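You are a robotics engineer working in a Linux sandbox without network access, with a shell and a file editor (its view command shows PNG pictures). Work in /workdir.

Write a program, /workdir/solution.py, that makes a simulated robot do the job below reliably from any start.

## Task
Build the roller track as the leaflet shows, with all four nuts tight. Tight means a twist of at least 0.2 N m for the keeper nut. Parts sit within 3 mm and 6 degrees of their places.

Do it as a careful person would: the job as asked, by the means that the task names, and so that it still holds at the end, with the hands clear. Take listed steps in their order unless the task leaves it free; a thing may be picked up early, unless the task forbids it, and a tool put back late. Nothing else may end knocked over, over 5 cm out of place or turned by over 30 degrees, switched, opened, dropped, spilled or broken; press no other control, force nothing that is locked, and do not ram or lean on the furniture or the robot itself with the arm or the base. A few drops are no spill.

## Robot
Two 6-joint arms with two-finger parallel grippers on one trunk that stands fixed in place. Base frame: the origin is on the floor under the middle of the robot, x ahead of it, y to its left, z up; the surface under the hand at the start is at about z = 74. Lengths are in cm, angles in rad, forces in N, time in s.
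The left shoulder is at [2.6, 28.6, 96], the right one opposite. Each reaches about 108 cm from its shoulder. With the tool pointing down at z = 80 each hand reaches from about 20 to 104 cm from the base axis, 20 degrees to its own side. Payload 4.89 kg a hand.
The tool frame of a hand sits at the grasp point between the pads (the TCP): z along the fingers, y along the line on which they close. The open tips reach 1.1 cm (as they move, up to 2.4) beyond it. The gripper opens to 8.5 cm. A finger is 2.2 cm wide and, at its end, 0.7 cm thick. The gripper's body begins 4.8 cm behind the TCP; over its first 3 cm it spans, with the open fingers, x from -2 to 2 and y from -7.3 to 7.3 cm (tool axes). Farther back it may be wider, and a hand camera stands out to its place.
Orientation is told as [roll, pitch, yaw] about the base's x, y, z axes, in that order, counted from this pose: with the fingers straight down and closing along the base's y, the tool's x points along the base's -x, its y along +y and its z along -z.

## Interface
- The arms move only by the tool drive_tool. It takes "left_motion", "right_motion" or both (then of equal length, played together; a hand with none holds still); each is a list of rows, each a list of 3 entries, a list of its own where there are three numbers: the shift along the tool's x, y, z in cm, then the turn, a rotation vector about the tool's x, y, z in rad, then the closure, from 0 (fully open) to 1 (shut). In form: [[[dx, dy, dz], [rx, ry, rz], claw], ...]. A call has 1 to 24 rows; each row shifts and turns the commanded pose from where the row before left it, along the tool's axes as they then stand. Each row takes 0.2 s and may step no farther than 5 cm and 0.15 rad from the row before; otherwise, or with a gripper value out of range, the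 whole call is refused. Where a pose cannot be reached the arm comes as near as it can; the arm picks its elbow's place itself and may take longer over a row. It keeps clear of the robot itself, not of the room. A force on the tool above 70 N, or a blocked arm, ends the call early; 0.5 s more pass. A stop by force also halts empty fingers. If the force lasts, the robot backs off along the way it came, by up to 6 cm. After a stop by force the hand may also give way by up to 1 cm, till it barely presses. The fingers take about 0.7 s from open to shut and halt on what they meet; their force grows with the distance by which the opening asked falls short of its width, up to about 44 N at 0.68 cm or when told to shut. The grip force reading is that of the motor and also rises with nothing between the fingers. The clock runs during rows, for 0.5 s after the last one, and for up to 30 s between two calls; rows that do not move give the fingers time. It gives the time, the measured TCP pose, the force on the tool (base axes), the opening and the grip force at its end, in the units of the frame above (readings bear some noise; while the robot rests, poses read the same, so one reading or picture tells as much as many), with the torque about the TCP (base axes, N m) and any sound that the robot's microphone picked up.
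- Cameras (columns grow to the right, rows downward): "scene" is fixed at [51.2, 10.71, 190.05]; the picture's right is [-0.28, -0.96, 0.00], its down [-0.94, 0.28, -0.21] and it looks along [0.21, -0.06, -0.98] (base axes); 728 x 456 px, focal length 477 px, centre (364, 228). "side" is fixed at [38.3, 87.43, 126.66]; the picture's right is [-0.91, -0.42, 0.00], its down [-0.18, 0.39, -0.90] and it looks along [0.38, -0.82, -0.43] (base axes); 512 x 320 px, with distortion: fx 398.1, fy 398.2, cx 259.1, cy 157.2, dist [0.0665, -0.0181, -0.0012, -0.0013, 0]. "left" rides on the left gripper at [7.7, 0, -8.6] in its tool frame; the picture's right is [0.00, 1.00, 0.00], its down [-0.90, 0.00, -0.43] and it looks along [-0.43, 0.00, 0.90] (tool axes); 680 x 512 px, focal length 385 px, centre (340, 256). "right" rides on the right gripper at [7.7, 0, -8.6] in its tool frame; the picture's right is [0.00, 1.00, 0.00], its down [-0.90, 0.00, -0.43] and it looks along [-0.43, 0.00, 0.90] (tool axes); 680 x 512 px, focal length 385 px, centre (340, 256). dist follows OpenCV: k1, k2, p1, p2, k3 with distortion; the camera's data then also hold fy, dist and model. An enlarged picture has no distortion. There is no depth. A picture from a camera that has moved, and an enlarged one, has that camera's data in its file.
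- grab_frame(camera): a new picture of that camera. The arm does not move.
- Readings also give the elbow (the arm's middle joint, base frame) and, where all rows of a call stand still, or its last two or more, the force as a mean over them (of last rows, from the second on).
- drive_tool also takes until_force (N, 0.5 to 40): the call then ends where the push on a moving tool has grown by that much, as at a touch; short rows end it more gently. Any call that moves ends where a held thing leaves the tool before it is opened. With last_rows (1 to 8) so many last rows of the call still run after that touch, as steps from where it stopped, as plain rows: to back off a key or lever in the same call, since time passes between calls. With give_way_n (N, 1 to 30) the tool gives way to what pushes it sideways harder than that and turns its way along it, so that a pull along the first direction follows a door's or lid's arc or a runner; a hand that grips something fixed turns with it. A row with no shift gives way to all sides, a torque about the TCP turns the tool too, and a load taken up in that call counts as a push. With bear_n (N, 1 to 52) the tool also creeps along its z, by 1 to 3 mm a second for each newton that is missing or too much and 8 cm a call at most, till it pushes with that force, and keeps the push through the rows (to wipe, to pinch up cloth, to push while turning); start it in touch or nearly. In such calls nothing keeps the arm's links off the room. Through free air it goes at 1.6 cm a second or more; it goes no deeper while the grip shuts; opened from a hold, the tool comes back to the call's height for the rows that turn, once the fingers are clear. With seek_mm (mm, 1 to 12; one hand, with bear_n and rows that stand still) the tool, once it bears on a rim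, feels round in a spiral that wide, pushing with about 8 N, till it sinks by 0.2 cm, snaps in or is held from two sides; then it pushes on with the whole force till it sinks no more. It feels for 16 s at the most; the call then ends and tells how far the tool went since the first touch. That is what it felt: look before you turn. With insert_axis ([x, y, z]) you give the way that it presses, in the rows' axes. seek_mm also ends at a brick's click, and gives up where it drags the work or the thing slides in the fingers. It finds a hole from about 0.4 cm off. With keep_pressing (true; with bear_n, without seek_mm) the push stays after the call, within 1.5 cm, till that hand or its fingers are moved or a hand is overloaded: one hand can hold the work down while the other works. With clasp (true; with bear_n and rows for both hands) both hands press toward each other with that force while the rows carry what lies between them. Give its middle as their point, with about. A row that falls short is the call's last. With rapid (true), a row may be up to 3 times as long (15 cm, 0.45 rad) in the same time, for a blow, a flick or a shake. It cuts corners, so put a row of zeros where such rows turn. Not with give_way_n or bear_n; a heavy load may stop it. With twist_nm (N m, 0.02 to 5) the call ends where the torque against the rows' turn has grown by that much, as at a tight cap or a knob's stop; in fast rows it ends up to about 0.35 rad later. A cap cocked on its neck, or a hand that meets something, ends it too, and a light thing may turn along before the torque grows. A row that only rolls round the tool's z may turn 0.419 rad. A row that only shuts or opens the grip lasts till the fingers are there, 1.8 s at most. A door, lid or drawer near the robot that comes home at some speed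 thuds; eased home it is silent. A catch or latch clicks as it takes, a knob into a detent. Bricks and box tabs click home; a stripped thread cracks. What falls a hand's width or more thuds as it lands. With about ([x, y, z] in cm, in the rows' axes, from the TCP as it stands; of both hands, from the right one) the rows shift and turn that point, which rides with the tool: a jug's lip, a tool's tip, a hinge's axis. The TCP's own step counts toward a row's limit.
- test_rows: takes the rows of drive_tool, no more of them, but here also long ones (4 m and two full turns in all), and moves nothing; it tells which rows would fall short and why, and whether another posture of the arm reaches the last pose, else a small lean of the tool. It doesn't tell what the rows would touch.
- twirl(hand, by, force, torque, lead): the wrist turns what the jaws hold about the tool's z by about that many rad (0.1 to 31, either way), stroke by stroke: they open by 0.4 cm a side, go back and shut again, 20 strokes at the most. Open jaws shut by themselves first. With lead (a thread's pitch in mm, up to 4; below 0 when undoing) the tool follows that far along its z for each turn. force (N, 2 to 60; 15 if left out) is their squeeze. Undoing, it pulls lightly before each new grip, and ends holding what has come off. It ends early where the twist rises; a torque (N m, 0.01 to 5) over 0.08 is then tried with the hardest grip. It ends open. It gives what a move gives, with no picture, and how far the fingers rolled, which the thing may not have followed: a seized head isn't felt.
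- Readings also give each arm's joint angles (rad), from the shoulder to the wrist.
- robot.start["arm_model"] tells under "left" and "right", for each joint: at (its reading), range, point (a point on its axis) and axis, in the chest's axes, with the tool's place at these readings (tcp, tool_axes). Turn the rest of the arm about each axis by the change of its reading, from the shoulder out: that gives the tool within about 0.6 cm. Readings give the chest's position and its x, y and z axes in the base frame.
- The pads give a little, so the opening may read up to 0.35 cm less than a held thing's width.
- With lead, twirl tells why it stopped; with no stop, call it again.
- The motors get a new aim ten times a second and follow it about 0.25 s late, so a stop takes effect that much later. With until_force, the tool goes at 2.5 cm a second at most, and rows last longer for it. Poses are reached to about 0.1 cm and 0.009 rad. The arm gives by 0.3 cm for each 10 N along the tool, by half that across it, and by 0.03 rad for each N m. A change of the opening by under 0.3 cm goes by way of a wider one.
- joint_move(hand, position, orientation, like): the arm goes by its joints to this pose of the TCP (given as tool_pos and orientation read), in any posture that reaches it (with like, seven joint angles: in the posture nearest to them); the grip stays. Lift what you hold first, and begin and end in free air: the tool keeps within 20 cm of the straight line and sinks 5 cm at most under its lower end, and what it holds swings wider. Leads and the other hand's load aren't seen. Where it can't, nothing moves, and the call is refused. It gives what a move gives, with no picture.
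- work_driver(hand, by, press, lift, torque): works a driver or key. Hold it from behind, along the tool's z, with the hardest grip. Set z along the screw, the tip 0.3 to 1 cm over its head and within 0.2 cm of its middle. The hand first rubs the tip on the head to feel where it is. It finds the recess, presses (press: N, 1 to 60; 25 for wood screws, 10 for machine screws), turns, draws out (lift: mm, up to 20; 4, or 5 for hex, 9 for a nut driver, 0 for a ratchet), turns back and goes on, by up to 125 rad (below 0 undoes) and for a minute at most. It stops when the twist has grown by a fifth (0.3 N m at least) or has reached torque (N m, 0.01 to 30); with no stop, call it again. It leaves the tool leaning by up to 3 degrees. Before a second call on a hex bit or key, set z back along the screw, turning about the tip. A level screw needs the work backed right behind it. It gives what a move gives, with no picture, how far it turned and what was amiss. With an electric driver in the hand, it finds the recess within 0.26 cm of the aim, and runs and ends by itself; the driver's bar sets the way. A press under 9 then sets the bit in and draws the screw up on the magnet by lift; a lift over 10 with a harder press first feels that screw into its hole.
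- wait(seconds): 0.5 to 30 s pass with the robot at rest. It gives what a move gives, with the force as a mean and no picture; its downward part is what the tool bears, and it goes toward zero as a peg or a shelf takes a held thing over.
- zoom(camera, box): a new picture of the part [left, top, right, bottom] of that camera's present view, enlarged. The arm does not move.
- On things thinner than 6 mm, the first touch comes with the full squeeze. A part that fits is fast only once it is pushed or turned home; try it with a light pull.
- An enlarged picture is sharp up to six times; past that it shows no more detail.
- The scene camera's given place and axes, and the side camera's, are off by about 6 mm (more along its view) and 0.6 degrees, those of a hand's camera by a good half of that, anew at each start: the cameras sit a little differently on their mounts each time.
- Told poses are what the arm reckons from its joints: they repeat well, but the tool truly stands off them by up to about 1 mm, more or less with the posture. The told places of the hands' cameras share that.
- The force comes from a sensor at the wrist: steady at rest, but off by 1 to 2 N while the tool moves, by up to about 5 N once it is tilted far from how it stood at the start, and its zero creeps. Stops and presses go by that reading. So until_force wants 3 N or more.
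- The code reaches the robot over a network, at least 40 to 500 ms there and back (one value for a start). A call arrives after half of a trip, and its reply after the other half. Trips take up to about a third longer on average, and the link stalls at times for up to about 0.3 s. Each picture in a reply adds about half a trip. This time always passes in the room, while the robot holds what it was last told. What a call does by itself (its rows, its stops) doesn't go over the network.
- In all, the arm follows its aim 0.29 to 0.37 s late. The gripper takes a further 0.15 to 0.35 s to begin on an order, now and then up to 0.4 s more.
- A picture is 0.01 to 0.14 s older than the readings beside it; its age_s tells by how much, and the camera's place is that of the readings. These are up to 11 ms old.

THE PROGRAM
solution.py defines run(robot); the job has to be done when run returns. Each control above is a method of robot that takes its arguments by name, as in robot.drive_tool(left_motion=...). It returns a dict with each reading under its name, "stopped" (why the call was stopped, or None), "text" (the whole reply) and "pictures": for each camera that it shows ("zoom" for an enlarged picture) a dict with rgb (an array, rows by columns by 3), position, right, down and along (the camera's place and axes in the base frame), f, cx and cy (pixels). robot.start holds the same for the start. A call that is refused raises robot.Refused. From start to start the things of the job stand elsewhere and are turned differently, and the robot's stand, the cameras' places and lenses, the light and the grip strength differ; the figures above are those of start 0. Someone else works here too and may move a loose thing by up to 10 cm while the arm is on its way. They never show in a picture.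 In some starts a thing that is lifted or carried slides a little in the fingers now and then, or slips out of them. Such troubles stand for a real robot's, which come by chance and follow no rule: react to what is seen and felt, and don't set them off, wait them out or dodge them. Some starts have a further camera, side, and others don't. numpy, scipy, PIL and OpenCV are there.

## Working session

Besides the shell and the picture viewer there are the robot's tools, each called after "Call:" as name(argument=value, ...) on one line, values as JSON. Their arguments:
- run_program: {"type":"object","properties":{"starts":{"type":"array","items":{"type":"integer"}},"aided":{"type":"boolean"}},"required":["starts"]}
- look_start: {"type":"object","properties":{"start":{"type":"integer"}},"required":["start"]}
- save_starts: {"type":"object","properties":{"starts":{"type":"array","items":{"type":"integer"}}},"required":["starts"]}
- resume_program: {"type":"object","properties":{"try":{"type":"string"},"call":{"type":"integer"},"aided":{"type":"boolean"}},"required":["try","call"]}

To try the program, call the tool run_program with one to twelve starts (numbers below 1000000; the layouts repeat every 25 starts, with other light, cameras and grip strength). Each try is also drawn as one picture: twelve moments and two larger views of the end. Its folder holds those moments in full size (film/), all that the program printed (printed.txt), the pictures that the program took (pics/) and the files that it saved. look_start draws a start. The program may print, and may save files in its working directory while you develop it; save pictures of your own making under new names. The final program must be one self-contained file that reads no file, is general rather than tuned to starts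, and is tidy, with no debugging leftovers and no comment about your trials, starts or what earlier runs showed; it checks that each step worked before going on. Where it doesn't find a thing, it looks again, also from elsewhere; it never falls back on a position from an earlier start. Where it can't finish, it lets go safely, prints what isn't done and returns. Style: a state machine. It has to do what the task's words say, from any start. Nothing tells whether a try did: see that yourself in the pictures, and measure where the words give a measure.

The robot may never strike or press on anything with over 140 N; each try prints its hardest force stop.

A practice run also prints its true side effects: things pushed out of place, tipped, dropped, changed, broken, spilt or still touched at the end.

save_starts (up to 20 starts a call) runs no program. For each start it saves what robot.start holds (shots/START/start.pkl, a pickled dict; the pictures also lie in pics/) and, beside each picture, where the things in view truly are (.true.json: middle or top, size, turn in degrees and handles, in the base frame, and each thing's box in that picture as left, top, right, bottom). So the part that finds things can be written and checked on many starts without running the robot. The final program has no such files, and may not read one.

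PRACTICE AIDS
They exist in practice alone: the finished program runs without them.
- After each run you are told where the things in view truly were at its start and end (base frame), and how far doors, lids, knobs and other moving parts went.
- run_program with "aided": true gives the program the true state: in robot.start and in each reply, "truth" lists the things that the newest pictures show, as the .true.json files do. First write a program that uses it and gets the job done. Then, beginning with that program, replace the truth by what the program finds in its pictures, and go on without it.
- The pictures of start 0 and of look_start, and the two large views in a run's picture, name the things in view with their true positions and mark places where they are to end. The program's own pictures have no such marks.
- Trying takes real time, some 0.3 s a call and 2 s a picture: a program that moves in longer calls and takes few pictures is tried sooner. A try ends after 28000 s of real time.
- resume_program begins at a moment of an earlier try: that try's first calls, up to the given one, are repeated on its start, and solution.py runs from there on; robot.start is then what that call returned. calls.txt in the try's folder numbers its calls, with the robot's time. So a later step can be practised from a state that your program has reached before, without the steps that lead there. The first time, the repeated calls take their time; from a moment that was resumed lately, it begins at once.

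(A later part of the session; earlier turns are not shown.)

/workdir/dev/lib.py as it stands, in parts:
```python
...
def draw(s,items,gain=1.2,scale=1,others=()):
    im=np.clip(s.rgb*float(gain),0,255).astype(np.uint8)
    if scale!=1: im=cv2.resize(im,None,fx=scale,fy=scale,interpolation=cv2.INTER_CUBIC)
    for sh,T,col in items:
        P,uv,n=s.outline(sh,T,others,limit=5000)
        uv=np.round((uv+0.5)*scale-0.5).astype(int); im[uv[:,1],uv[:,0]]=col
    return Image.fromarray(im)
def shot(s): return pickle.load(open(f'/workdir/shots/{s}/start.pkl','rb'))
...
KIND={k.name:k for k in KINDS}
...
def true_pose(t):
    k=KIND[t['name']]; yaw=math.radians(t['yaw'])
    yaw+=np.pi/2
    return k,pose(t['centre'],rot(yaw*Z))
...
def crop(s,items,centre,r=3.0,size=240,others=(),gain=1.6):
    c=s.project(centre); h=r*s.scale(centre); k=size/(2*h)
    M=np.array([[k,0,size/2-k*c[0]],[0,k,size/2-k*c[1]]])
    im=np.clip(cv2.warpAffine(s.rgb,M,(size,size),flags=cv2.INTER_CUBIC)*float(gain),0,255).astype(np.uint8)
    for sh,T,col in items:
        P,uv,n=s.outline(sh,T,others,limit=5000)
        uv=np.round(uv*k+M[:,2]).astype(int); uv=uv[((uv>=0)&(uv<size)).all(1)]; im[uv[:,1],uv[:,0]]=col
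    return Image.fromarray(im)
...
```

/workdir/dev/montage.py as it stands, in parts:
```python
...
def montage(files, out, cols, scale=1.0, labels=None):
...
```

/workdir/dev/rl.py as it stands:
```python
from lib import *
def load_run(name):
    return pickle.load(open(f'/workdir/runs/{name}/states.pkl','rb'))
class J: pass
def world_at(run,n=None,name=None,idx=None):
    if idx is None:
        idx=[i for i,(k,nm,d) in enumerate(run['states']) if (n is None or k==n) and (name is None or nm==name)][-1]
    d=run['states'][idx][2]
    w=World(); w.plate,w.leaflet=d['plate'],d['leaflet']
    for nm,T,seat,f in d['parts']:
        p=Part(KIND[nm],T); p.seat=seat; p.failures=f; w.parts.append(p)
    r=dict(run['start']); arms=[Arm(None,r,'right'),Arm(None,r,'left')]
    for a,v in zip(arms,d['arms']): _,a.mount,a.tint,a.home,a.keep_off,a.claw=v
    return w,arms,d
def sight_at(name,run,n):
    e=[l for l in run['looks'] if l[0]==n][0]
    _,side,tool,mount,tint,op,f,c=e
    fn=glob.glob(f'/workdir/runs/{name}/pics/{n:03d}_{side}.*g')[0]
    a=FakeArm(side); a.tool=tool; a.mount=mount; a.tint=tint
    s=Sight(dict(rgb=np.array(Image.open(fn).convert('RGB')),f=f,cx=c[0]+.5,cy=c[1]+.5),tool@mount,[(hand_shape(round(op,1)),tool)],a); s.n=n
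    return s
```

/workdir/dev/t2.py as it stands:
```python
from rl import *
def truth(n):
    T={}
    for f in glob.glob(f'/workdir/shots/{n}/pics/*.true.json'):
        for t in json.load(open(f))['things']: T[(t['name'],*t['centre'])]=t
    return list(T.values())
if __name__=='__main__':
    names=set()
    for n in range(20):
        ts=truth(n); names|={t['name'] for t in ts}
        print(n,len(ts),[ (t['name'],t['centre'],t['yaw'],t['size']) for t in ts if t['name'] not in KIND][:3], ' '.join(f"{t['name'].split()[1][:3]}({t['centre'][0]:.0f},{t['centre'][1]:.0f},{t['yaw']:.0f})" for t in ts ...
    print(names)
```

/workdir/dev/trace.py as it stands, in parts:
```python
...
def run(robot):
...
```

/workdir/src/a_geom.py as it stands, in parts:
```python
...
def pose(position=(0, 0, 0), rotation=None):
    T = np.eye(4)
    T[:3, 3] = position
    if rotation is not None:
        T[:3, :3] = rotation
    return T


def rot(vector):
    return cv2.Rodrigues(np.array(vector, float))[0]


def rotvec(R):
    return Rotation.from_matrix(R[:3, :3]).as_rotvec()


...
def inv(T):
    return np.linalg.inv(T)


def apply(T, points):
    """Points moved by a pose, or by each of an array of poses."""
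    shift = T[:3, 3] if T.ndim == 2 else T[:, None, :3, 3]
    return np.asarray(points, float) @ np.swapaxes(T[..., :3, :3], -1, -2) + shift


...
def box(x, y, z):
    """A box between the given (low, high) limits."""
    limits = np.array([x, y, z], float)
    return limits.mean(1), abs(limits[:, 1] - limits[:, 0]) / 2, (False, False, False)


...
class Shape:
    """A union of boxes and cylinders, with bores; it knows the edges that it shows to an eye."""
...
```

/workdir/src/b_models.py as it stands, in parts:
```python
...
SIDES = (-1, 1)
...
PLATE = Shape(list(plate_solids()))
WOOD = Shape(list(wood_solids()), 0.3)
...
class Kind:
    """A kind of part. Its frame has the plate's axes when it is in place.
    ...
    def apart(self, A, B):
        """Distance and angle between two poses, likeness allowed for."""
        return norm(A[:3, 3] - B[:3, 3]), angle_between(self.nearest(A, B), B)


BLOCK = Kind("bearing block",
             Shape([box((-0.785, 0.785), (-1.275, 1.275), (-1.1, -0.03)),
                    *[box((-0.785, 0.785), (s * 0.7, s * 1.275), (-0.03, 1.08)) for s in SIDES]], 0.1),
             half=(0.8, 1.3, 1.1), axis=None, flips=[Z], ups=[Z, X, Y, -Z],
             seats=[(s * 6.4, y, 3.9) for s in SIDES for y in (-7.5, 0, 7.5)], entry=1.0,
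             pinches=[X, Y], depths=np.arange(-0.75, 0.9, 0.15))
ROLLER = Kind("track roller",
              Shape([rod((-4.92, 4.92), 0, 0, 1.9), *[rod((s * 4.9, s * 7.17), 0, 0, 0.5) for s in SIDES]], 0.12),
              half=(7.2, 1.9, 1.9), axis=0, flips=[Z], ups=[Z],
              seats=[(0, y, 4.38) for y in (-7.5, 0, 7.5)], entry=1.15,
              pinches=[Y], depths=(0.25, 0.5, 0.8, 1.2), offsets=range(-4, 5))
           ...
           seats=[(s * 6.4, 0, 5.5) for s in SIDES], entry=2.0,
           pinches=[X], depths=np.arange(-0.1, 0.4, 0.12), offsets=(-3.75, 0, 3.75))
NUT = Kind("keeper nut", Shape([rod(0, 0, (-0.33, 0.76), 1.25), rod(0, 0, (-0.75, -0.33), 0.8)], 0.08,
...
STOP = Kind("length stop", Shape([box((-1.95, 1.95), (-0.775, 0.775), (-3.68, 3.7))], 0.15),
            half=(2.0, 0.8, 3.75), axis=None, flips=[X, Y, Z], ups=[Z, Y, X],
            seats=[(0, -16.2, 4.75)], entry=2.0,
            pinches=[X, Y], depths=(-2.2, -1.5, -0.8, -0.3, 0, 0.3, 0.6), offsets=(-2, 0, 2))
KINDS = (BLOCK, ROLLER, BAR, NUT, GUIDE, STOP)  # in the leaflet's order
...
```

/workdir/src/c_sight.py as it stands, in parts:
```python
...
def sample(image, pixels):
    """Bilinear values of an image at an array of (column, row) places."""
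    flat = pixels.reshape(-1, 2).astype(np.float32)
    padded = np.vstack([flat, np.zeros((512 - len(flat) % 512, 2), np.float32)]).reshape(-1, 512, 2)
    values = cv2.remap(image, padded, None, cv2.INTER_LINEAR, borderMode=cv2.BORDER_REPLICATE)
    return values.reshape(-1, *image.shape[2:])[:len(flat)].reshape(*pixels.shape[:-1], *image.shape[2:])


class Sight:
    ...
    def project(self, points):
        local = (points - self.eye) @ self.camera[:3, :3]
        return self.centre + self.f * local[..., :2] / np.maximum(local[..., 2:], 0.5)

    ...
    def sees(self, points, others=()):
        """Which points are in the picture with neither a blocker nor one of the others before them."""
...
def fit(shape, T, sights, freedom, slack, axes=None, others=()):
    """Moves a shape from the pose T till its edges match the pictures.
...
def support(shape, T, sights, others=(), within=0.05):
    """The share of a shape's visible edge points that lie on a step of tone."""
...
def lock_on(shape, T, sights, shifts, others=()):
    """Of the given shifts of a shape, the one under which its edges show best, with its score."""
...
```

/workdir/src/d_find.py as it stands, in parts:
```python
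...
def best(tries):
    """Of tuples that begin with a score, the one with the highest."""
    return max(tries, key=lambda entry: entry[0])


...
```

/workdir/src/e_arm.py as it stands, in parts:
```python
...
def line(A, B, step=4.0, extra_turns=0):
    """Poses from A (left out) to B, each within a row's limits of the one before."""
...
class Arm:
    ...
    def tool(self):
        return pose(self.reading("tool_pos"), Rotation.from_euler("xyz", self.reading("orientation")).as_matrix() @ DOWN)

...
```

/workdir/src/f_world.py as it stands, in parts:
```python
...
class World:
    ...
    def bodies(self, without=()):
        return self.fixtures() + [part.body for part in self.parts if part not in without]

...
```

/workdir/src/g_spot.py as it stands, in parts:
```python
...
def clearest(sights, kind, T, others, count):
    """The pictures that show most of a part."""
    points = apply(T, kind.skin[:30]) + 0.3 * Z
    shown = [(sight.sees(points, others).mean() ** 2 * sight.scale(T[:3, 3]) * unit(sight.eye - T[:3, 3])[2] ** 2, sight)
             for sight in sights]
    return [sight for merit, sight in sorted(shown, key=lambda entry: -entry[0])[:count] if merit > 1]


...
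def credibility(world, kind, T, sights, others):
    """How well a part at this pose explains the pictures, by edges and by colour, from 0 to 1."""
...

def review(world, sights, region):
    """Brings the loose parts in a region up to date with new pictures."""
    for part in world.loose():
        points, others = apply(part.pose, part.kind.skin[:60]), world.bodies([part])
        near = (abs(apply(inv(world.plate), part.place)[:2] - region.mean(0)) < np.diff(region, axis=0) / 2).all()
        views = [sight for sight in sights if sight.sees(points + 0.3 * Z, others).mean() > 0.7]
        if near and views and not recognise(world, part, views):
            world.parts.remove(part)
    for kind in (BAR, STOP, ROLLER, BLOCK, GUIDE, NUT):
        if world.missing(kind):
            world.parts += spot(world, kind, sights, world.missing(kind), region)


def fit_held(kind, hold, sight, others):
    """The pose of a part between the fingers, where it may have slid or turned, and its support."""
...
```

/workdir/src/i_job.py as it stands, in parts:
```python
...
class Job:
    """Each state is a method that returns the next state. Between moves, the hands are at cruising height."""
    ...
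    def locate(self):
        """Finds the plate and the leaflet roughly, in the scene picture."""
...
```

```bash
cd /workdir && cat > dev/t3.py <<'EOF'
from t2 import *
class R: pass
out={}
for n in range(20):
    r=R(); r.start=shot(n); j=Job(r); j.locate(); out[n]=(j.world.plate,j.world.leaflet,truth(n))
pickle.dump(out,open('/workdir/dev/layouts.pkl','wb'))
im=np.full((700,1300,3),255,np.uint8)
col={'bearing block':(200,120,0),'track roller':(90,90,90),'keeper bar':(220,200,0),'keeper nut':(0,0,0),'guide roller':(0,160,255),'length stop':(255,0,0)}
def px(P): return np.round(np.stack([650-9*P[...,1],420-9*P[...,0]],-1)).astype(np.int32)
for sh in (PLATE,WOOD):
    for h in sh.hulls: cv2.polylines(im,[cv2.convexHull(px(h))],True,(150,150,200))
for n,(P,L,ts) in out.items():
    print(n,P[:3,3].round(1),round(math.degrees(rotvec(P)[2])),apply(inv(P),L[:3,3]).round(1),round(math.degrees(rotvec(inv(P)@L)[2])), [(t['name'][:8],t['tilt'],t['centre'][2]) for t in ts if abs(t['centre'][2]-74-KIND[t['name']].half[2])>0.11])
    cv2.line(im,*map(tuple,px(apply(inv(P)@L,[(0,-21,0),(0,21,0)])).tolist()),(0,200,0))
    for t in ts:
        k,T=true_pose(t)
        if k in(ROLLER,): T=pose(t['centre'],rot((math.radians(t['yaw'])+np.pi/2)*Z))
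        if k is STOP: T=pose(t['centre'],rot((math.radians(t['yaw']))*Z))
        cv2.polylines(im,[cv2.convexHull(px(apply(inv(P)@T,k.shape.corners)))],True,col[t['name']])
Image.fromarray(im).save('/workdir/pics/dist.png')
EOF
cd dev && python t3.py | cut -c1-260
```

```text
0 [84.4  0.2 74. ] 0 [21.7  0.1  0. ] 0 [('track ro', 2, 76.7)]
1 [86.5 -4.1 74. ] 0 [22.3  0.1  0. ] 3 [('track ro', 10, 76.7)]
2 [82.6  0.1 74. ] -1 [19.5  8.1 -0. ] 0 [('track ro', 2, 76.7), ('track ro', 90, 76.1)]
3 [86. -0. 74.] 0 [18.1 -9.1 -0. ] -1 [('track ro', 12, 76.3)]
4 [ 66.7 -53.3  74. ] -45 [11.9 -2.8  0. ] 3 []
5 [86.6  0.7 74. ] 0 [ 19.  -12.6  -0. ] 9 [('track ro', 4, 76.6), ('track ro', 2, 76.7)]
6 [85.1 -4.8 74. ] 0 [22.2 -4.8  0. ] 0 []
7 [85.8 -0.5 74. ] 0 [20.4 -9.1 -0. ] -1 [('track ro', 4, 76.2)]
8 [ 85.5 -20.2  74. ] 0 [18.4 12.5  0. ] -15 []
9 [85.   1.1 74. ] 0 [20.8  3.5  0. ] -5 []
10 [85.3 -5.3 74. ] 0 [21.  -1.8  0. ] 4 []
11 [84.6  0.3 74. ] 0 [18.9  0.1  0. ] -4 [('track ro', 1, 76.9)]
12 [86.7 -1.7 74. ] 0 [20.4 -6.   0. ] 7 [('track ro', 6, 76.4), ('track ro', 0, 76.9)]
13 [ 62.1 -55.9  74. ] -45 [21.1 12.2 -0. ] -4 []
14 [84.1 -9.7 74. ] 0 [17.7  8.3 -0. ] -9 [('track ro', 2, 76.7)]
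15 [84.3  0.1 74. ] 1 [19.8  8.4 -0. ] -9 [('track ro', 2, 76.7), ('track ro', 2, 76.7)]
16 [84.8 -0.3 74. ] 0 [19.2  6.8  0. ] 12 [('track ro', 2, 76.7)]
17 [ 84.8 -10.3  74. ] 0 [19.6  5.7 -0. ] 1 [('track ro', 0, 76.9)]
18 [84.1  0.1 74. ] 0 [21.1 -7.8 -0. ] -1 [('track ro', 26, 76.9)]
19 [84.8 -9.8 74. ] 0 [20.9  2.3 -0. ] -5 [('track ro', 10, 76.6)]
```

View /workdir/pics/dist.png

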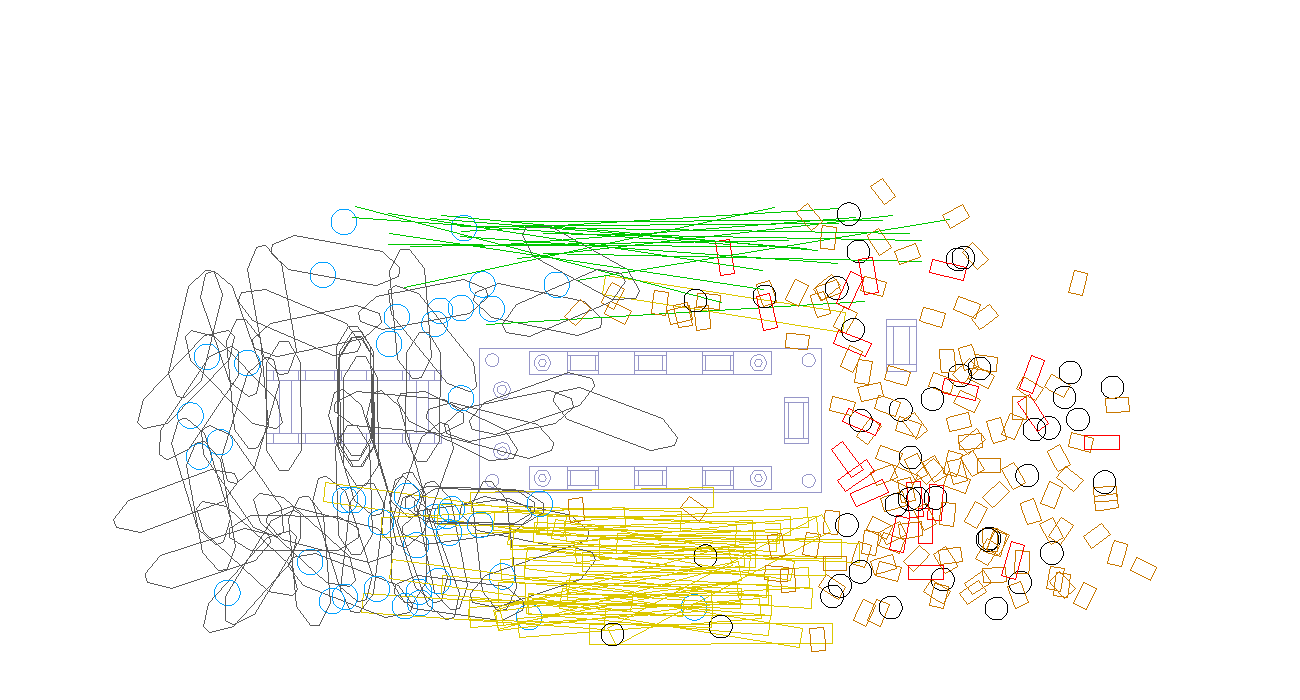

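```bash
cd /workdir && ls runs/007_start0/pics | head -40 | tr '\n' ' '; cat dev/montage.py; cat > dev/t4.py <<'EOF'
from rl import *
name='007_start0'; run=load_run(name)
ims=[]
ev=[e for e in run['events'] if e[0]=='held' and e[2]=='bearing block']
for e in [ev[1],ev[3],ev[7],ev[11]]:
    s=sight_at(name,run,e[1])
    ims.append(crop(s,[],e[3][:3,3],2.2,320,gain=1.4))
    ims.append(crop(s,[(BLOCK.shape,e[3],(255,0,0))],e[3][:3,3],2.2,320,gain=1.4))
W=Image.new('RGB',(1280,640))
for i,im in enumerate(ims): W.paste(im,(320*(i//2),320*(i%2)))
W.save('/workdir/pics/t.png')
EOF
cd dev && python t4.py
```

```text
000_left.json 000_left.png 000_right.json 000_right.png 000_scene.json 000_scene.png 000_side.json 000_side.png 004_right.json 004_right.png 006_right.json 006_right.png 009_right.json 009_right.png 011_right.json 011_right.png 014_right.json 014_right.png 016_right.json 016_right.png 019_right.json 019_right.png 021_right.json 021_right.png 024_right.json 024_right.png 028_left.json 028_left.png 030_left.json 030_left.png 033_left.json 033_left.png 035_left.json 035_left.png 039_left.json 039_left.png 042_left.json 042_left.png 044_left.json 044_left.png import sys, numpy as np
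from PIL import Image, ImageDraw
def montage(files, out, cols, scale=1.0, labels=None):
    ims=[Image.open(f).convert('RGB') if isinstance(f,str) else f for f in files]
    w=int(max(i.width for i in ims)*scale);h=int(max(i.height for i in ims)*scale)
    rows=(len(ims)+cols-1)//cols
    M=Image.new('RGB',(w*cols,h*rows))
    for k,i in enumerate(ims):
        i=i.resize((int(i.width*scale),int(i.height*scale)),Image.LANCZOS)
        d=ImageDraw.Draw(i); 
        t=labels[k] if labels else (files[k][-30:] if isinstance(files[k],str) else str(k))
        d.rectangle([0,0,7*len(t),12],fill=(0,0,0)); d.text((2,0),t,fill=(255,255,0))
        M.paste(i,((k%cols)*w,(k//cols)*h))
    M.save(out)
if __name__=='__main__':
    montage(sys.argv[4:],sys.argv[1],int(sys.argv[2]),float(sys.argv[3]))Traceback (most recent call last):
  File "/workdir/dev/t4.py", line 6, in <module>
    s=sight_at(name,run,e[1])
  File "/workdir/dev/rl.py", line 18, in sight_at
    fn=glob.glob(f'/workdir/runs/{name}/pics/{n:03d}_{side}.*g')[0]
       ~~~~~~~~~~~~~~~~~~~~~~~~~~~~~~~~~~~~~~~~~~~~~~~~~~~~~~~~~^^^
IndexError: list index out of range
```

```bash
cd /workdir && grep grab_frame runs/007_start0/trace.txt | head -5; head -8 runs/007_start0/calls.txt; ls runs/007_start0/pics | tail -4; ls runs/007_start0/pics | wc -l; grep -c grab_frame runs/007_start0/trace.txt
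```

```text
  #3 grab_frame {'camera': 'right'}
  #5 grab_frame {'camera': 'right'}
  #7 grab_frame {'camera': 'right'}
  #9 grab_frame {'camera': 'right'}
  #11 grab_frame {'camera': 'right'}
1 4.9 s drive_tool
2 7.1 s drive_tool
3 7.2 s grab_frame
4 9.5 s drive_tool
5 9.6 s grab_frame
6 13.4 s drive_tool
7 13.5 s grab_frame
8 15.8 s drive_tool
348_left.json
348_left.png
350_left.json
350_left.png
206
99
```

```bash
cd /workdir && python - <<'EOF'
s=open('dev/rl.py').read()
s=s.replace("""    fn=glob.glob(f'/workdir/runs/{name}/pics/{n:03d}_{side}.*g')[0]
""","""    files=sorted((f for f in glob.glob(f'/workdir/runs/{name}/pics/*.png') if not os.path.basename(f).startswith('000') and ('left' in f or 'right' in f)),key=lambda f:int(os.path.basename(f).split('_')[0]))
    fn=files[[l[0] for l in run['looks']].index(n)+len(files)-len(run['looks'])]; assert side in fn
""")
open('dev/rl.py','w').write(s)
EOF
cd dev && python t4.py
```

```text
(no output)
```

View /workdir/pics/t.png

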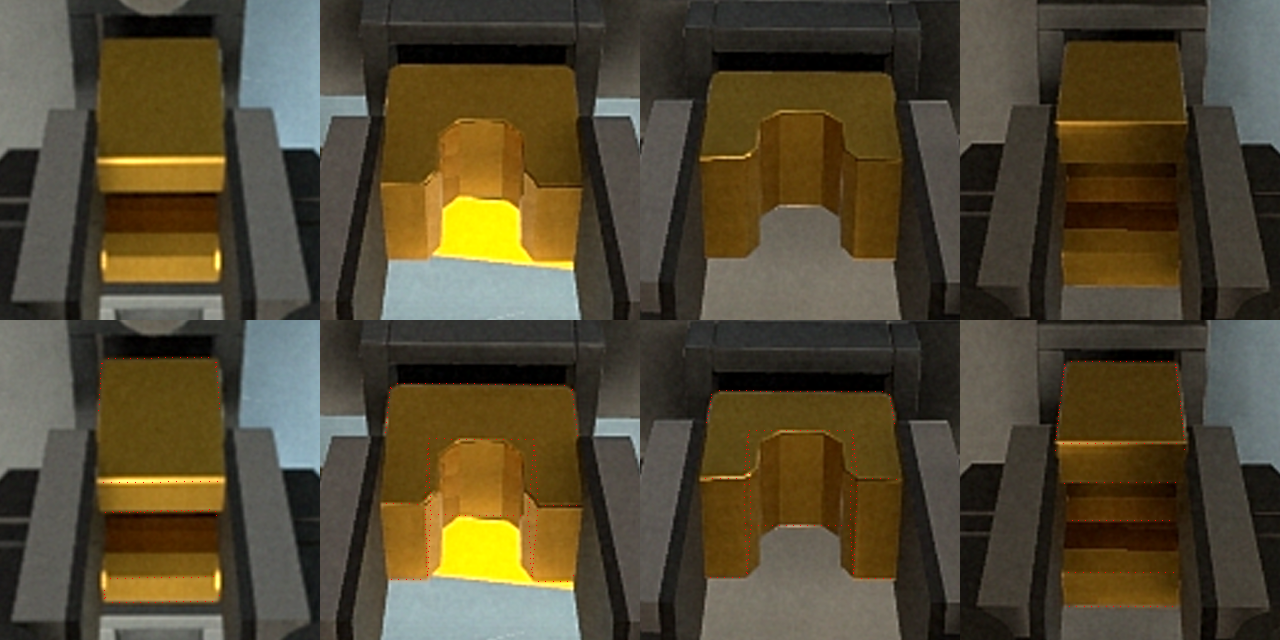

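```bash
cd /workdir && cat > dev/t5.py <<'EOF'
from rl import *
name='007_start0'; run=load_run(name)
ev=[e for e in run['events'] if e[0]=='held' and e[2]=='bearing block']
def rectify(s,T,origin,u,v,r=1.5,k=200):
    a=np.arange(-r*k,r*k)/k
    P=np.array(origin)+a[None,:,None]*u-a[:,None,None]*v
    im=np.clip(sample(cv2.resize(s.rgb,None,fx=3,fy=3,interpolation=cv2.INTER_CUBIC),(s.project(apply(T,P.reshape(-1,3)))+.5)*3-.5).reshape(len(a),len(a),3)*1.6,0,255).astype(np.uint8)
    for g in np.arange(-r,r,0.5):
        i=int(round((g+r)*k)); im[i,::8]=(0,255,255); im[::8,i]=(0,255,255)
    return Image.fromarray(im)
if __name__=='__main__':
  ims=[]
  for e in [ev[3],ev[7]]:
    s=sight_at(name,run,e[1]); T=e[3]
    sx=np.sign(apply(inv(T),s.eye)[0])
    ims.append(rectify(s,T,(0.8*sx,0,0),Y,Z))
  montage(ims,'/workdir/pics/t.png',2)
EOF
cd dev && python t5.py
```

```text
(no output)
```

View /workdir/pics/t.png

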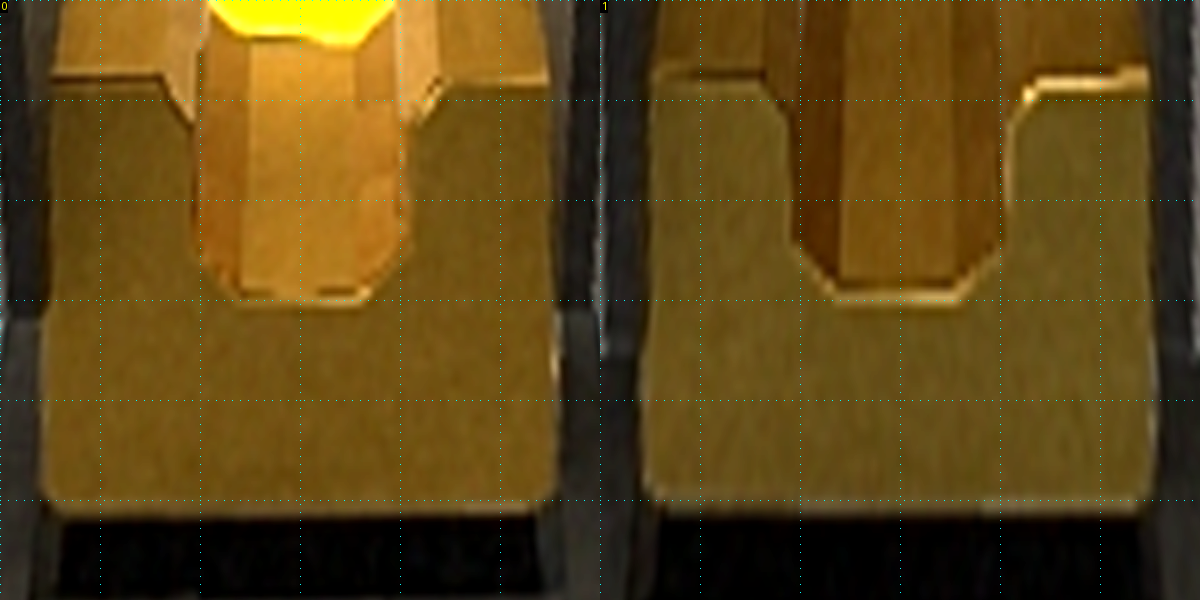

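```bash
cd /workdir && cat > dev/t6.py <<'EOF'
from rl import *
name='007_start1'; run=load_run(name)
ims=[]
for kn,r,pick in (('keeper nut',2.0,[1,5]),('guide roller',3,[1]),('length stop',4.5,[1])):
    ev=[e for e in run['events'] if e[0]=='held' and e[2]==kn]
    for i in pick:
        e=ev[i]; s=sight_at(name,run,e[1])
        ims.append((crop(s,[],e[3][:3,3],r,320,gain=2.2 if 'nut' in kn else 1.3),crop(s,[(KIND[kn].shape,e[3],(255,0,0))],e[3][:3,3],r,320,gain=2.2 if 'nut' in kn else 1.3)))
W=Image.new('RGB',(1280,640))
for i,p in enumerate(ims):
    for j in (0,1): W.paste(p[j],(320*i,320*j))
W.save('/workdir/pics/t.png')
ev=[e for e in run['events'] if e[0]=='held' and e[2]=='track roller']
ims=[]
for e in (ev[1],ev[3]):
    s=sight_at(name,run,e[1]); ims.append(draw(s,[(ROLLER.shape,e[3],(255,0,0))]))
montage(ims,'/workdir/pics/t2.png',2)
EOF
cd dev && python t6.py
```

```text
(no output)
```

View /workdir/pics/t.png

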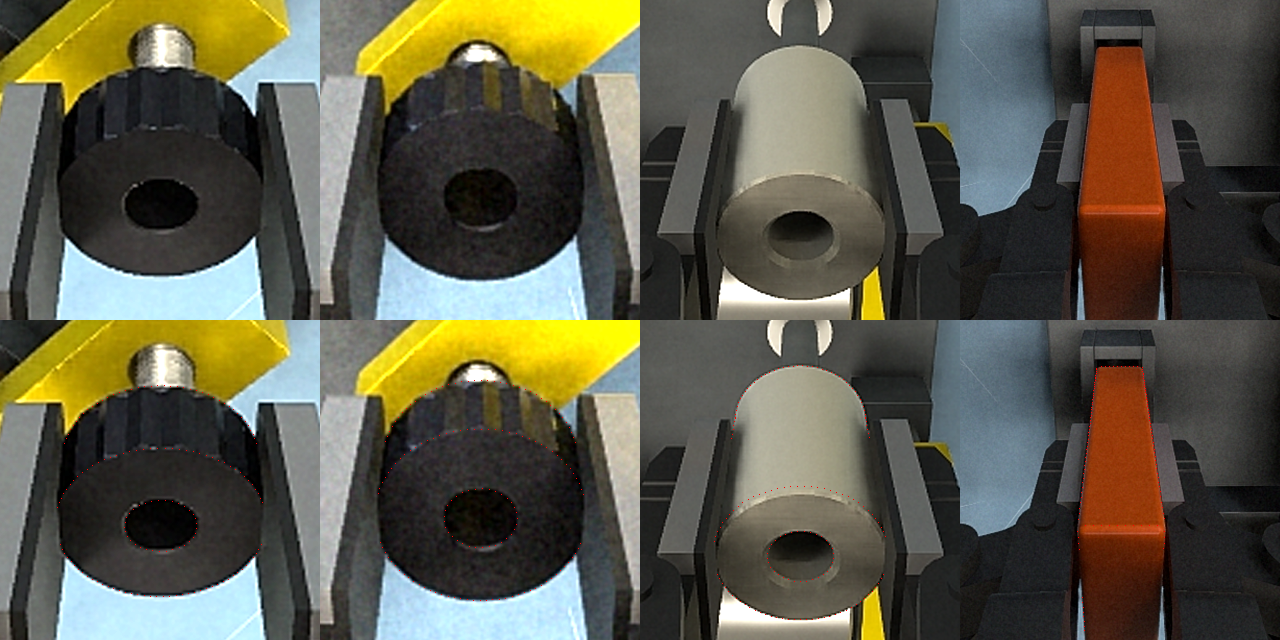

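View /workdir/pics/t2.png

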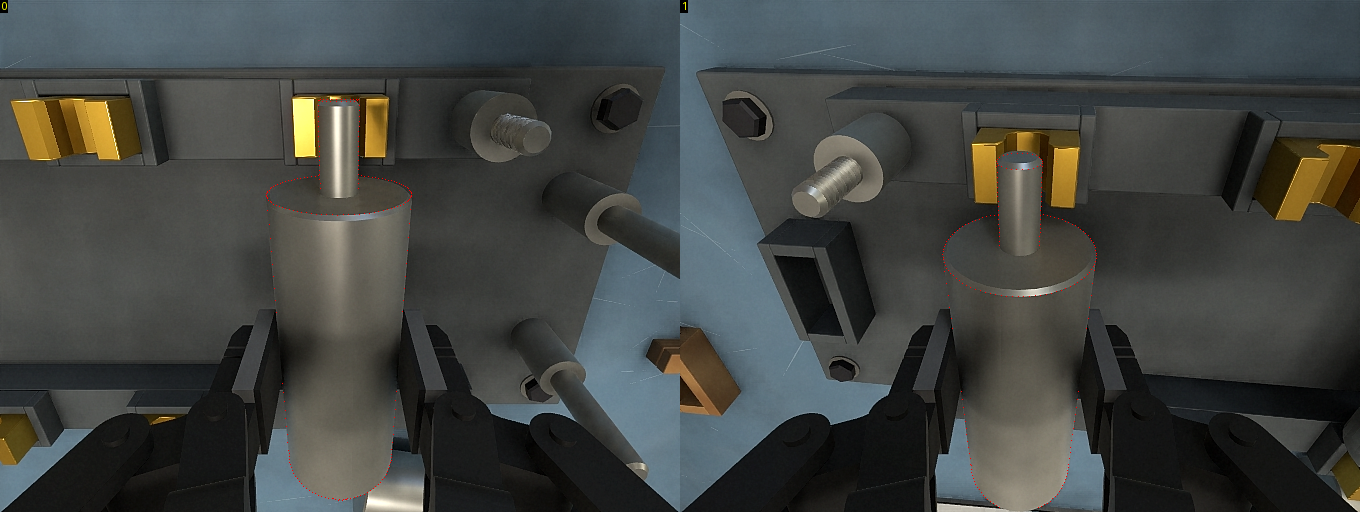

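```bash
cd /workdir && python - <<'EOF'
import re
s=open('src/b_models.py').read()
s=s.replace('''BLOCK = Kind("bearing block",
             Shape([box((-0.785, 0.785), (-1.275, 1.275), (-1.1, -0.03)),
                    *[box((-0.785, 0.785), (s * 0.7, s * 1.275), (-0.03, 1.08)) for s in SIDES]], 0.1),
             half=(0.8, 1.3, 1.1),''','''def block_shape():
    """A brass block with a slot along x; the slot has a faceted bottom and a flared mouth."""
    half = [(0.3, 0.02), (0.54, 0.27), (0.54, 0.87), (0.7, 1.085), (1.28, 1.085), (1.28, -1.08)]
    profile = half + [(-y, z) for y, z in half[::-1]]
    lines = [((-0.785, *p), (0.785, *p)) for p in profile]
    lines += [((s * 0.785, *p), (s * 0.785, *q)) for s in SIDES for p, q in zip(profile, np.roll(profile, 1, 0))]
    cheeks = [box((-0.785, 0.785), (s * y, s * 1.28), (0, z)) for s in SIDES for y, z in half[2:4]]
    return Shape([box((-0.785, 0.785), (-1.28, 1.28), (-1.08, 0.02)), *cheeks], 0.1, lines=lines)


BLOCK = Kind("bearing block", block_shape(),
             half=(0.8, 1.3, 1.1),''')
s=s.replace("offsets=(-3.75, 0, 3.75))","offsets=np.arange(-8, 9, 2))")
open('src/b_models.py','w').write(s)
EOF
cat > dev/t7.py <<'EOF'
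from rl import *
for name in ('007_start0','007_start1'):
    run=load_run(name)
    for e in run['events']:
        if e[0]=='held' and e[2]=='bearing block':
            s=sight_at(name,run,e[1]); w,arms,d=world_at(run,idx=max(i for i,st in enumerate(run['states']) if st[0]<e[1]))
            E=e[4]; m,T=fit_held(BLOCK,inv(E)@s.tool,s,w.bodies()); R=s.tool[:3,:3]
            print(e[1],round(m,2),R.T@(T[:3,3]-E[:3,3]),R.T@rotvec(T@inv(E)),'old',R.T@(e[3][:3,3]-E[:3,3]))
EOF
cd dev && python t7.py
```

```text
41 0.86 [-0.184 -0.005  0.156] [ 0.001  0.015 -0.002] old [-0.122 -0.006  0.031]
43 0.77 [ 0.036 -0.004  0.003] [ 0.006 -0.014 -0.007] old [ 0.034 -0.004 -0.024]
70 0.87 [0.049 0.003 0.011] [-0.002  0.006  0.006] old [ 0.041 -0.002  0.007]
72 0.85 [ 0.031  0.006 -0.012] [-0.001  0.001 -0.005] old [ 0.019 -0.005 -0.012]
87 0.74 [0.045 0.002 0.014] [-0.001 -0.001  0.004] old [ 0.034 -0.002  0.017]
89 0.8 [0.173 0.006 0.101] [ 0.002 -0.012 -0.005] old [0.137 0.003 0.139]
106 0.84 [-0.026  0.005  0.029] [ 0.003 -0.003  0.002] old [-0.037 -0.008  0.025]
108 0.84 [0.025 0.011 0.002] [ 0.001  0.001 -0.005] old [ 0.019  0.007 -0.006]
124 0.87 [ 0.028 -0.     0.071] [ 0.003 -0.006  0.004] old [ 0.028 -0.006  0.048]
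126 0.86 [0.008 0.007 0.037] [ 0.001  0.002 -0.015] old [0.016 0.005 0.006]
142 0.94 [-0.049 -0.006  0.04 ] [-0.     0.007 -0.003] old [-0.068 -0.005  0.009]
144 0.93 [ 0.015 -0.012  0.036] [ 0.001  0.012 -0.003] old [ 0.027 -0.008 -0.019]
40 0.77 [ 0.085 -0.001  0.02 ] [0.002 0.002 0.006] old [ 0.08  -0.004  0.006]
42 0.86 [ 0.023  0.002 -0.008] [-0.002 -0.     0.   ] old [ 0.013  0.    -0.012]
59 0.74 [-0.038  0.003  0.031] [-0.003 -0.003  0.005] old [-0.047 -0.001  0.02 ]
61 0.77 [ 0.046  0.003 -0.011] [-0.    -0.001 -0.011] old [ 0.026  0.005 -0.012]
76 0.79 [-0.017 -0.     0.029] [-0.001 -0.002  0.005] old [-0.482 -0.076  0.645]
78 0.79 [ 0.513  0.065 -0.659] [-0.006 -0.206 -0.018] old [ 0.026 -0.008 -0.023]
97 0.86 [-0.007  0.004  0.05 ] [ 0.    -0.    -0.002] old [-0.011  0.006  0.041]
99 0.86 [ 0.038 -0.003 -0.013] [-0.002  0.01   0.01 ] old [ 0.042 -0.    -0.038]
116 0.81 [-0.044  0.     0.045] [ 0.006 -0.001 -0.002] old [-0.051 -0.005  0.032]
118 0.86 [ 0.042  0.008 -0.008] [0.001 0.01  0.003] old [ 0.037  0.012 -0.019]
137 0.78 [-0.253 -0.019  0.378] [0.032 0.001 0.007] old [-0.225 -0.025  0.326]
139 0.77 [ 0.042  0.007 -0.032] [ 0.002  0.005 -0.003] old [ 0.067  0.021 -0.084]
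154 0.8 [-0.018  0.015 -0.001] [-0.    -0.004 -0.003] old [-0.024  0.013 -0.004]
156 0.77 [ 0.722 -0.082 -0.866] [-0.001  0.049 -0.003] old [-0.034 -0.004  0.035]
```

```bash
cd /workdir && cat > dev/t8.py <<'EOF'
from rl import *
ims=[]
for name,n in (('007_start1',156),('007_start1',137),('007_start0',89),('007_start0',41)):
    run=load_run(name)
    e=[e for e in run['events'] if e[0]=='held' and e[1]==n][0]
    s=sight_at(name,run,e[1]); w,arms,d=world_at(run,idx=max(i for i,st in enumerate(run['states']) if st[0]<e[1]))
    E=e[4]; m,T=fit_held(BLOCK,inv(E)@s.tool,s,w.bodies())
    st=fit(BLOCK.shape,E,[s],(0.2,0.1,0.05,0.01,0.01,0.03),0.2,s.tool[:3,:3],w.bodies())
    print(n,m,support(BLOCK.shape,st,[s],w.bodies(),0.03))
    ims.append((crop(s,[(BLOCK.shape,st,(0,255,255))],E[:3,3],2,320,gain=1.3),crop(s,[(BLOCK.shape,T,(0,255,255))],E[:3,3],2,320,gain=1.3)))
W=Image.new('RGB',(1280,640))
for i,p in enumerate(ims):
    for j in (0,1): W.paste(p[j],(320*i,320*j))
W.save('/workdir/pics/t.png')
EOF
cd dev && python t8.py
```

```text
156 0.7678671775564636 0.6837298122899873
137 0.7784013111264475 0.6490931504716476
89 0.7980428337057431 0.7580428337057431
41 0.855072463768116 0.6417376833302634
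```

View /workdir/pics/t.png

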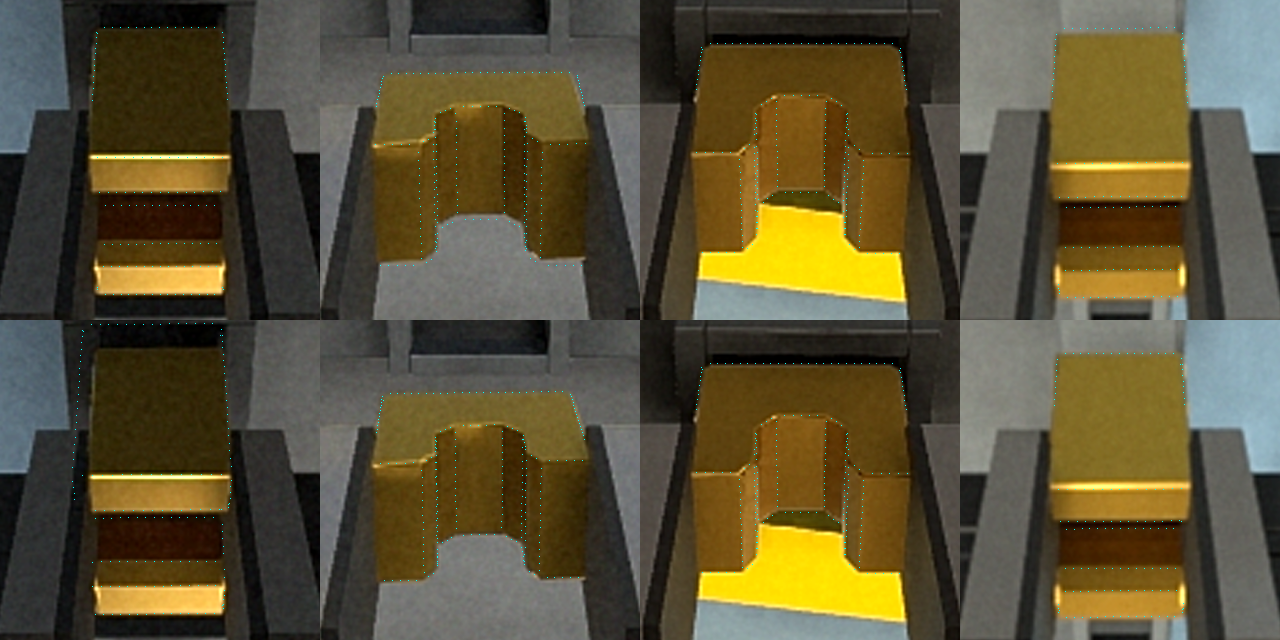

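```bash
cd /workdir && python - <<'EOF'
s=open('src/g_spot.py').read()
s=s.replace('''def review(world, sights, region):''','''def realign(world, sight, others):
    """Corrects a picture's camera by the plate's edges in it, and returns the plate's pose before that."""
    plate = fit(PLATE, world.plate, [sight], (0.2, 0.2, 0.1, 0.003, 0.003, 0.005), 0.25, None, others)
    sight.camera = world.plate @ inv(plate) @ sight.camera
    sight.blockers = [(shape, world.plate @ inv(plate) @ T) for shape, T in sight.blockers]
    return plate


def examine_seat(world, kind, seat, sights, without=()):
    """The credibility and the pose of a part that is in a seat or on the way into it."""
    T, others = world.plate @ kind.seats[seat], world.bodies(without)
    views = clearest(sights, kind, T, others, 2)
    starts = [T, lock_on(kind.shape, T, views, np.arange(0, kind.entry, 0.1)[:, None] * Z, others)[1]]
    fits = [fit(kind.shape, start, views, (0.04, 0.04, 0.1, 0.01, 0.01, 0.02), 0.15, None, others) for start in starts]
    return best([(credibility(world, kind, T, views, others) + bonus, T) for T, bonus in zip(fits, (0, -0.05))])


def review(world, sights, region):''')
open('src/g_spot.py','w').write(s)
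EOF
cat > dev/t9.py <<'EOF'
from rl import *
res=collections.defaultdict(list)
for name in sys.argv[1:]:
    run=load_run(name)
    for i,(n,st,d) in enumerate(run['states']):
        if st!='confirm': continue
        w,arms,d=world_at(run,idx=i+1)
        k=[l[0] for l in run['looks'] if l[0]>n][0]
        s=sight_at(name,run,k); realign(w,s,[p.body for p in w.parts])
        kind=KIND[d['move'][1]]
        for kd in {kind,KINDS[min(5,KINDS.index(kind)+1)]}:
          for seat in range(len(kd.seats)):
            there=[p for p in w.parts if p.kind is kd and p.seat==seat]
            T0=w.plate@kd.seats[seat]
            vis=s.sees(apply(T0,kd.skin[:60])+0.3*Z,w.bodies(there)).mean()
            if vis<0.5: continue
            m,T=examine_seat(w,kd,seat,[s],there)
            res[kd.name,bool(there),seat==d['move'][-1] and kd is kind].append(f'{m:.2f}/{kd.apart(T0,T)[0]:.2f}')
for k in sorted(res): print(k,' '.join(sorted(res[k])))
EOF
cd dev && time python t9.py 007_start0 007_start1
```

```text
('bearing block', False, False) 0.08/0.16 0.13/0.00 0.13/0.03 0.13/0.04 0.14/0.01 0.14/0.05 0.14/0.06 0.16/0.02 0.16/0.06 0.18/0.03 0.20/0.06 0.21/0.03 0.23/0.02 0.31/0.11
('bearing block', False, True) 0.81/0.09
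('bearing block', True, False) 0.78/0.04 0.85/0.05 0.85/0.09 0.86/0.04 0.88/0.04 0.88/0.04 0.90/0.02 0.91/0.03 0.91/0.05 0.92/0.02 0.95/0.03 0.95/0.04 0.96/0.02 0.96/0.03 0.96/0.04 0.96/0.04 0.98/0.01 0.98/0.03
('bearing block', True, True) 0.78/0.06 0.79/0.03 0.84/0.06 0.86/0.03 0.86/0.03 0.87/0.04 0.88/0.06 0.91/0.05 0.92/0.03 0.93/0.04 0.96/0.02 0.97/0.04
('guide roller', False, False) 0.08/0.04 0.10/3.69 0.12/0.04 0.16/0.02
('guide roller', True, False) 0.98/0.09
('guide roller', True, True) 0.87/0.06 0.88/0.07
('keeper bar', False, False) 0.10/0.03 0.11/1.74 0.13/0.02 0.17/0.04 0.18/0.07 0.31/0.16 0.32/0.15
('keeper bar', True, True) 0.96/0.11 0.99/0.11 0.99/0.16
('keeper nut', False, False) 0.07/0.03 0.08/0.05 0.12/0.02 0.16/0.01 0.18/0.04 0.24/0.03
('keeper nut', True, False) 0.90/0.03 0.96/0.03
('keeper nut', True, True) 0.86/0.69 0.89/0.02 0.92/0.04 0.95/0.02
('length stop', True, True) 0.95/0.08
('track roller', False, False) 0.06/0.01 0.07/0.18 0.09/0.06 0.10/0.02 0.12/0.07 0.12/0.09 0.13/0.10 0.14/0.02 0.14/0.10 0.14/0.57 0.16/0.05 0.16/0.05 0.16/0.10 0.16/0.56 0.17/0.01 0.17/0.01 0.17/0.02 0.17/1.15 0.18/0.10 0.19/0.05 0.19/0.06 0.19/0.07 0.21/0.04 0.22/0.02 0.22/0.15 0.22/1.06 0.22/1.18 0.24/0.03 0.24/0.05 0.24/0.06 0.25/0.02 0.26/0.05 0.27/0.05
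('track roller', True, False) 0.78/0.03 0.80/0.03 0.85/0.05 0.85/0.06 0.88/0.05 0.92/0.04
('track roller', True, True) 0.74/0.07 0.80/0.06 0.80/0.07 0.80/0.08 0.81/0.09 0.83/0.08
real	0m22.562s
user	0m21.965s
sys	0m0.260s
```

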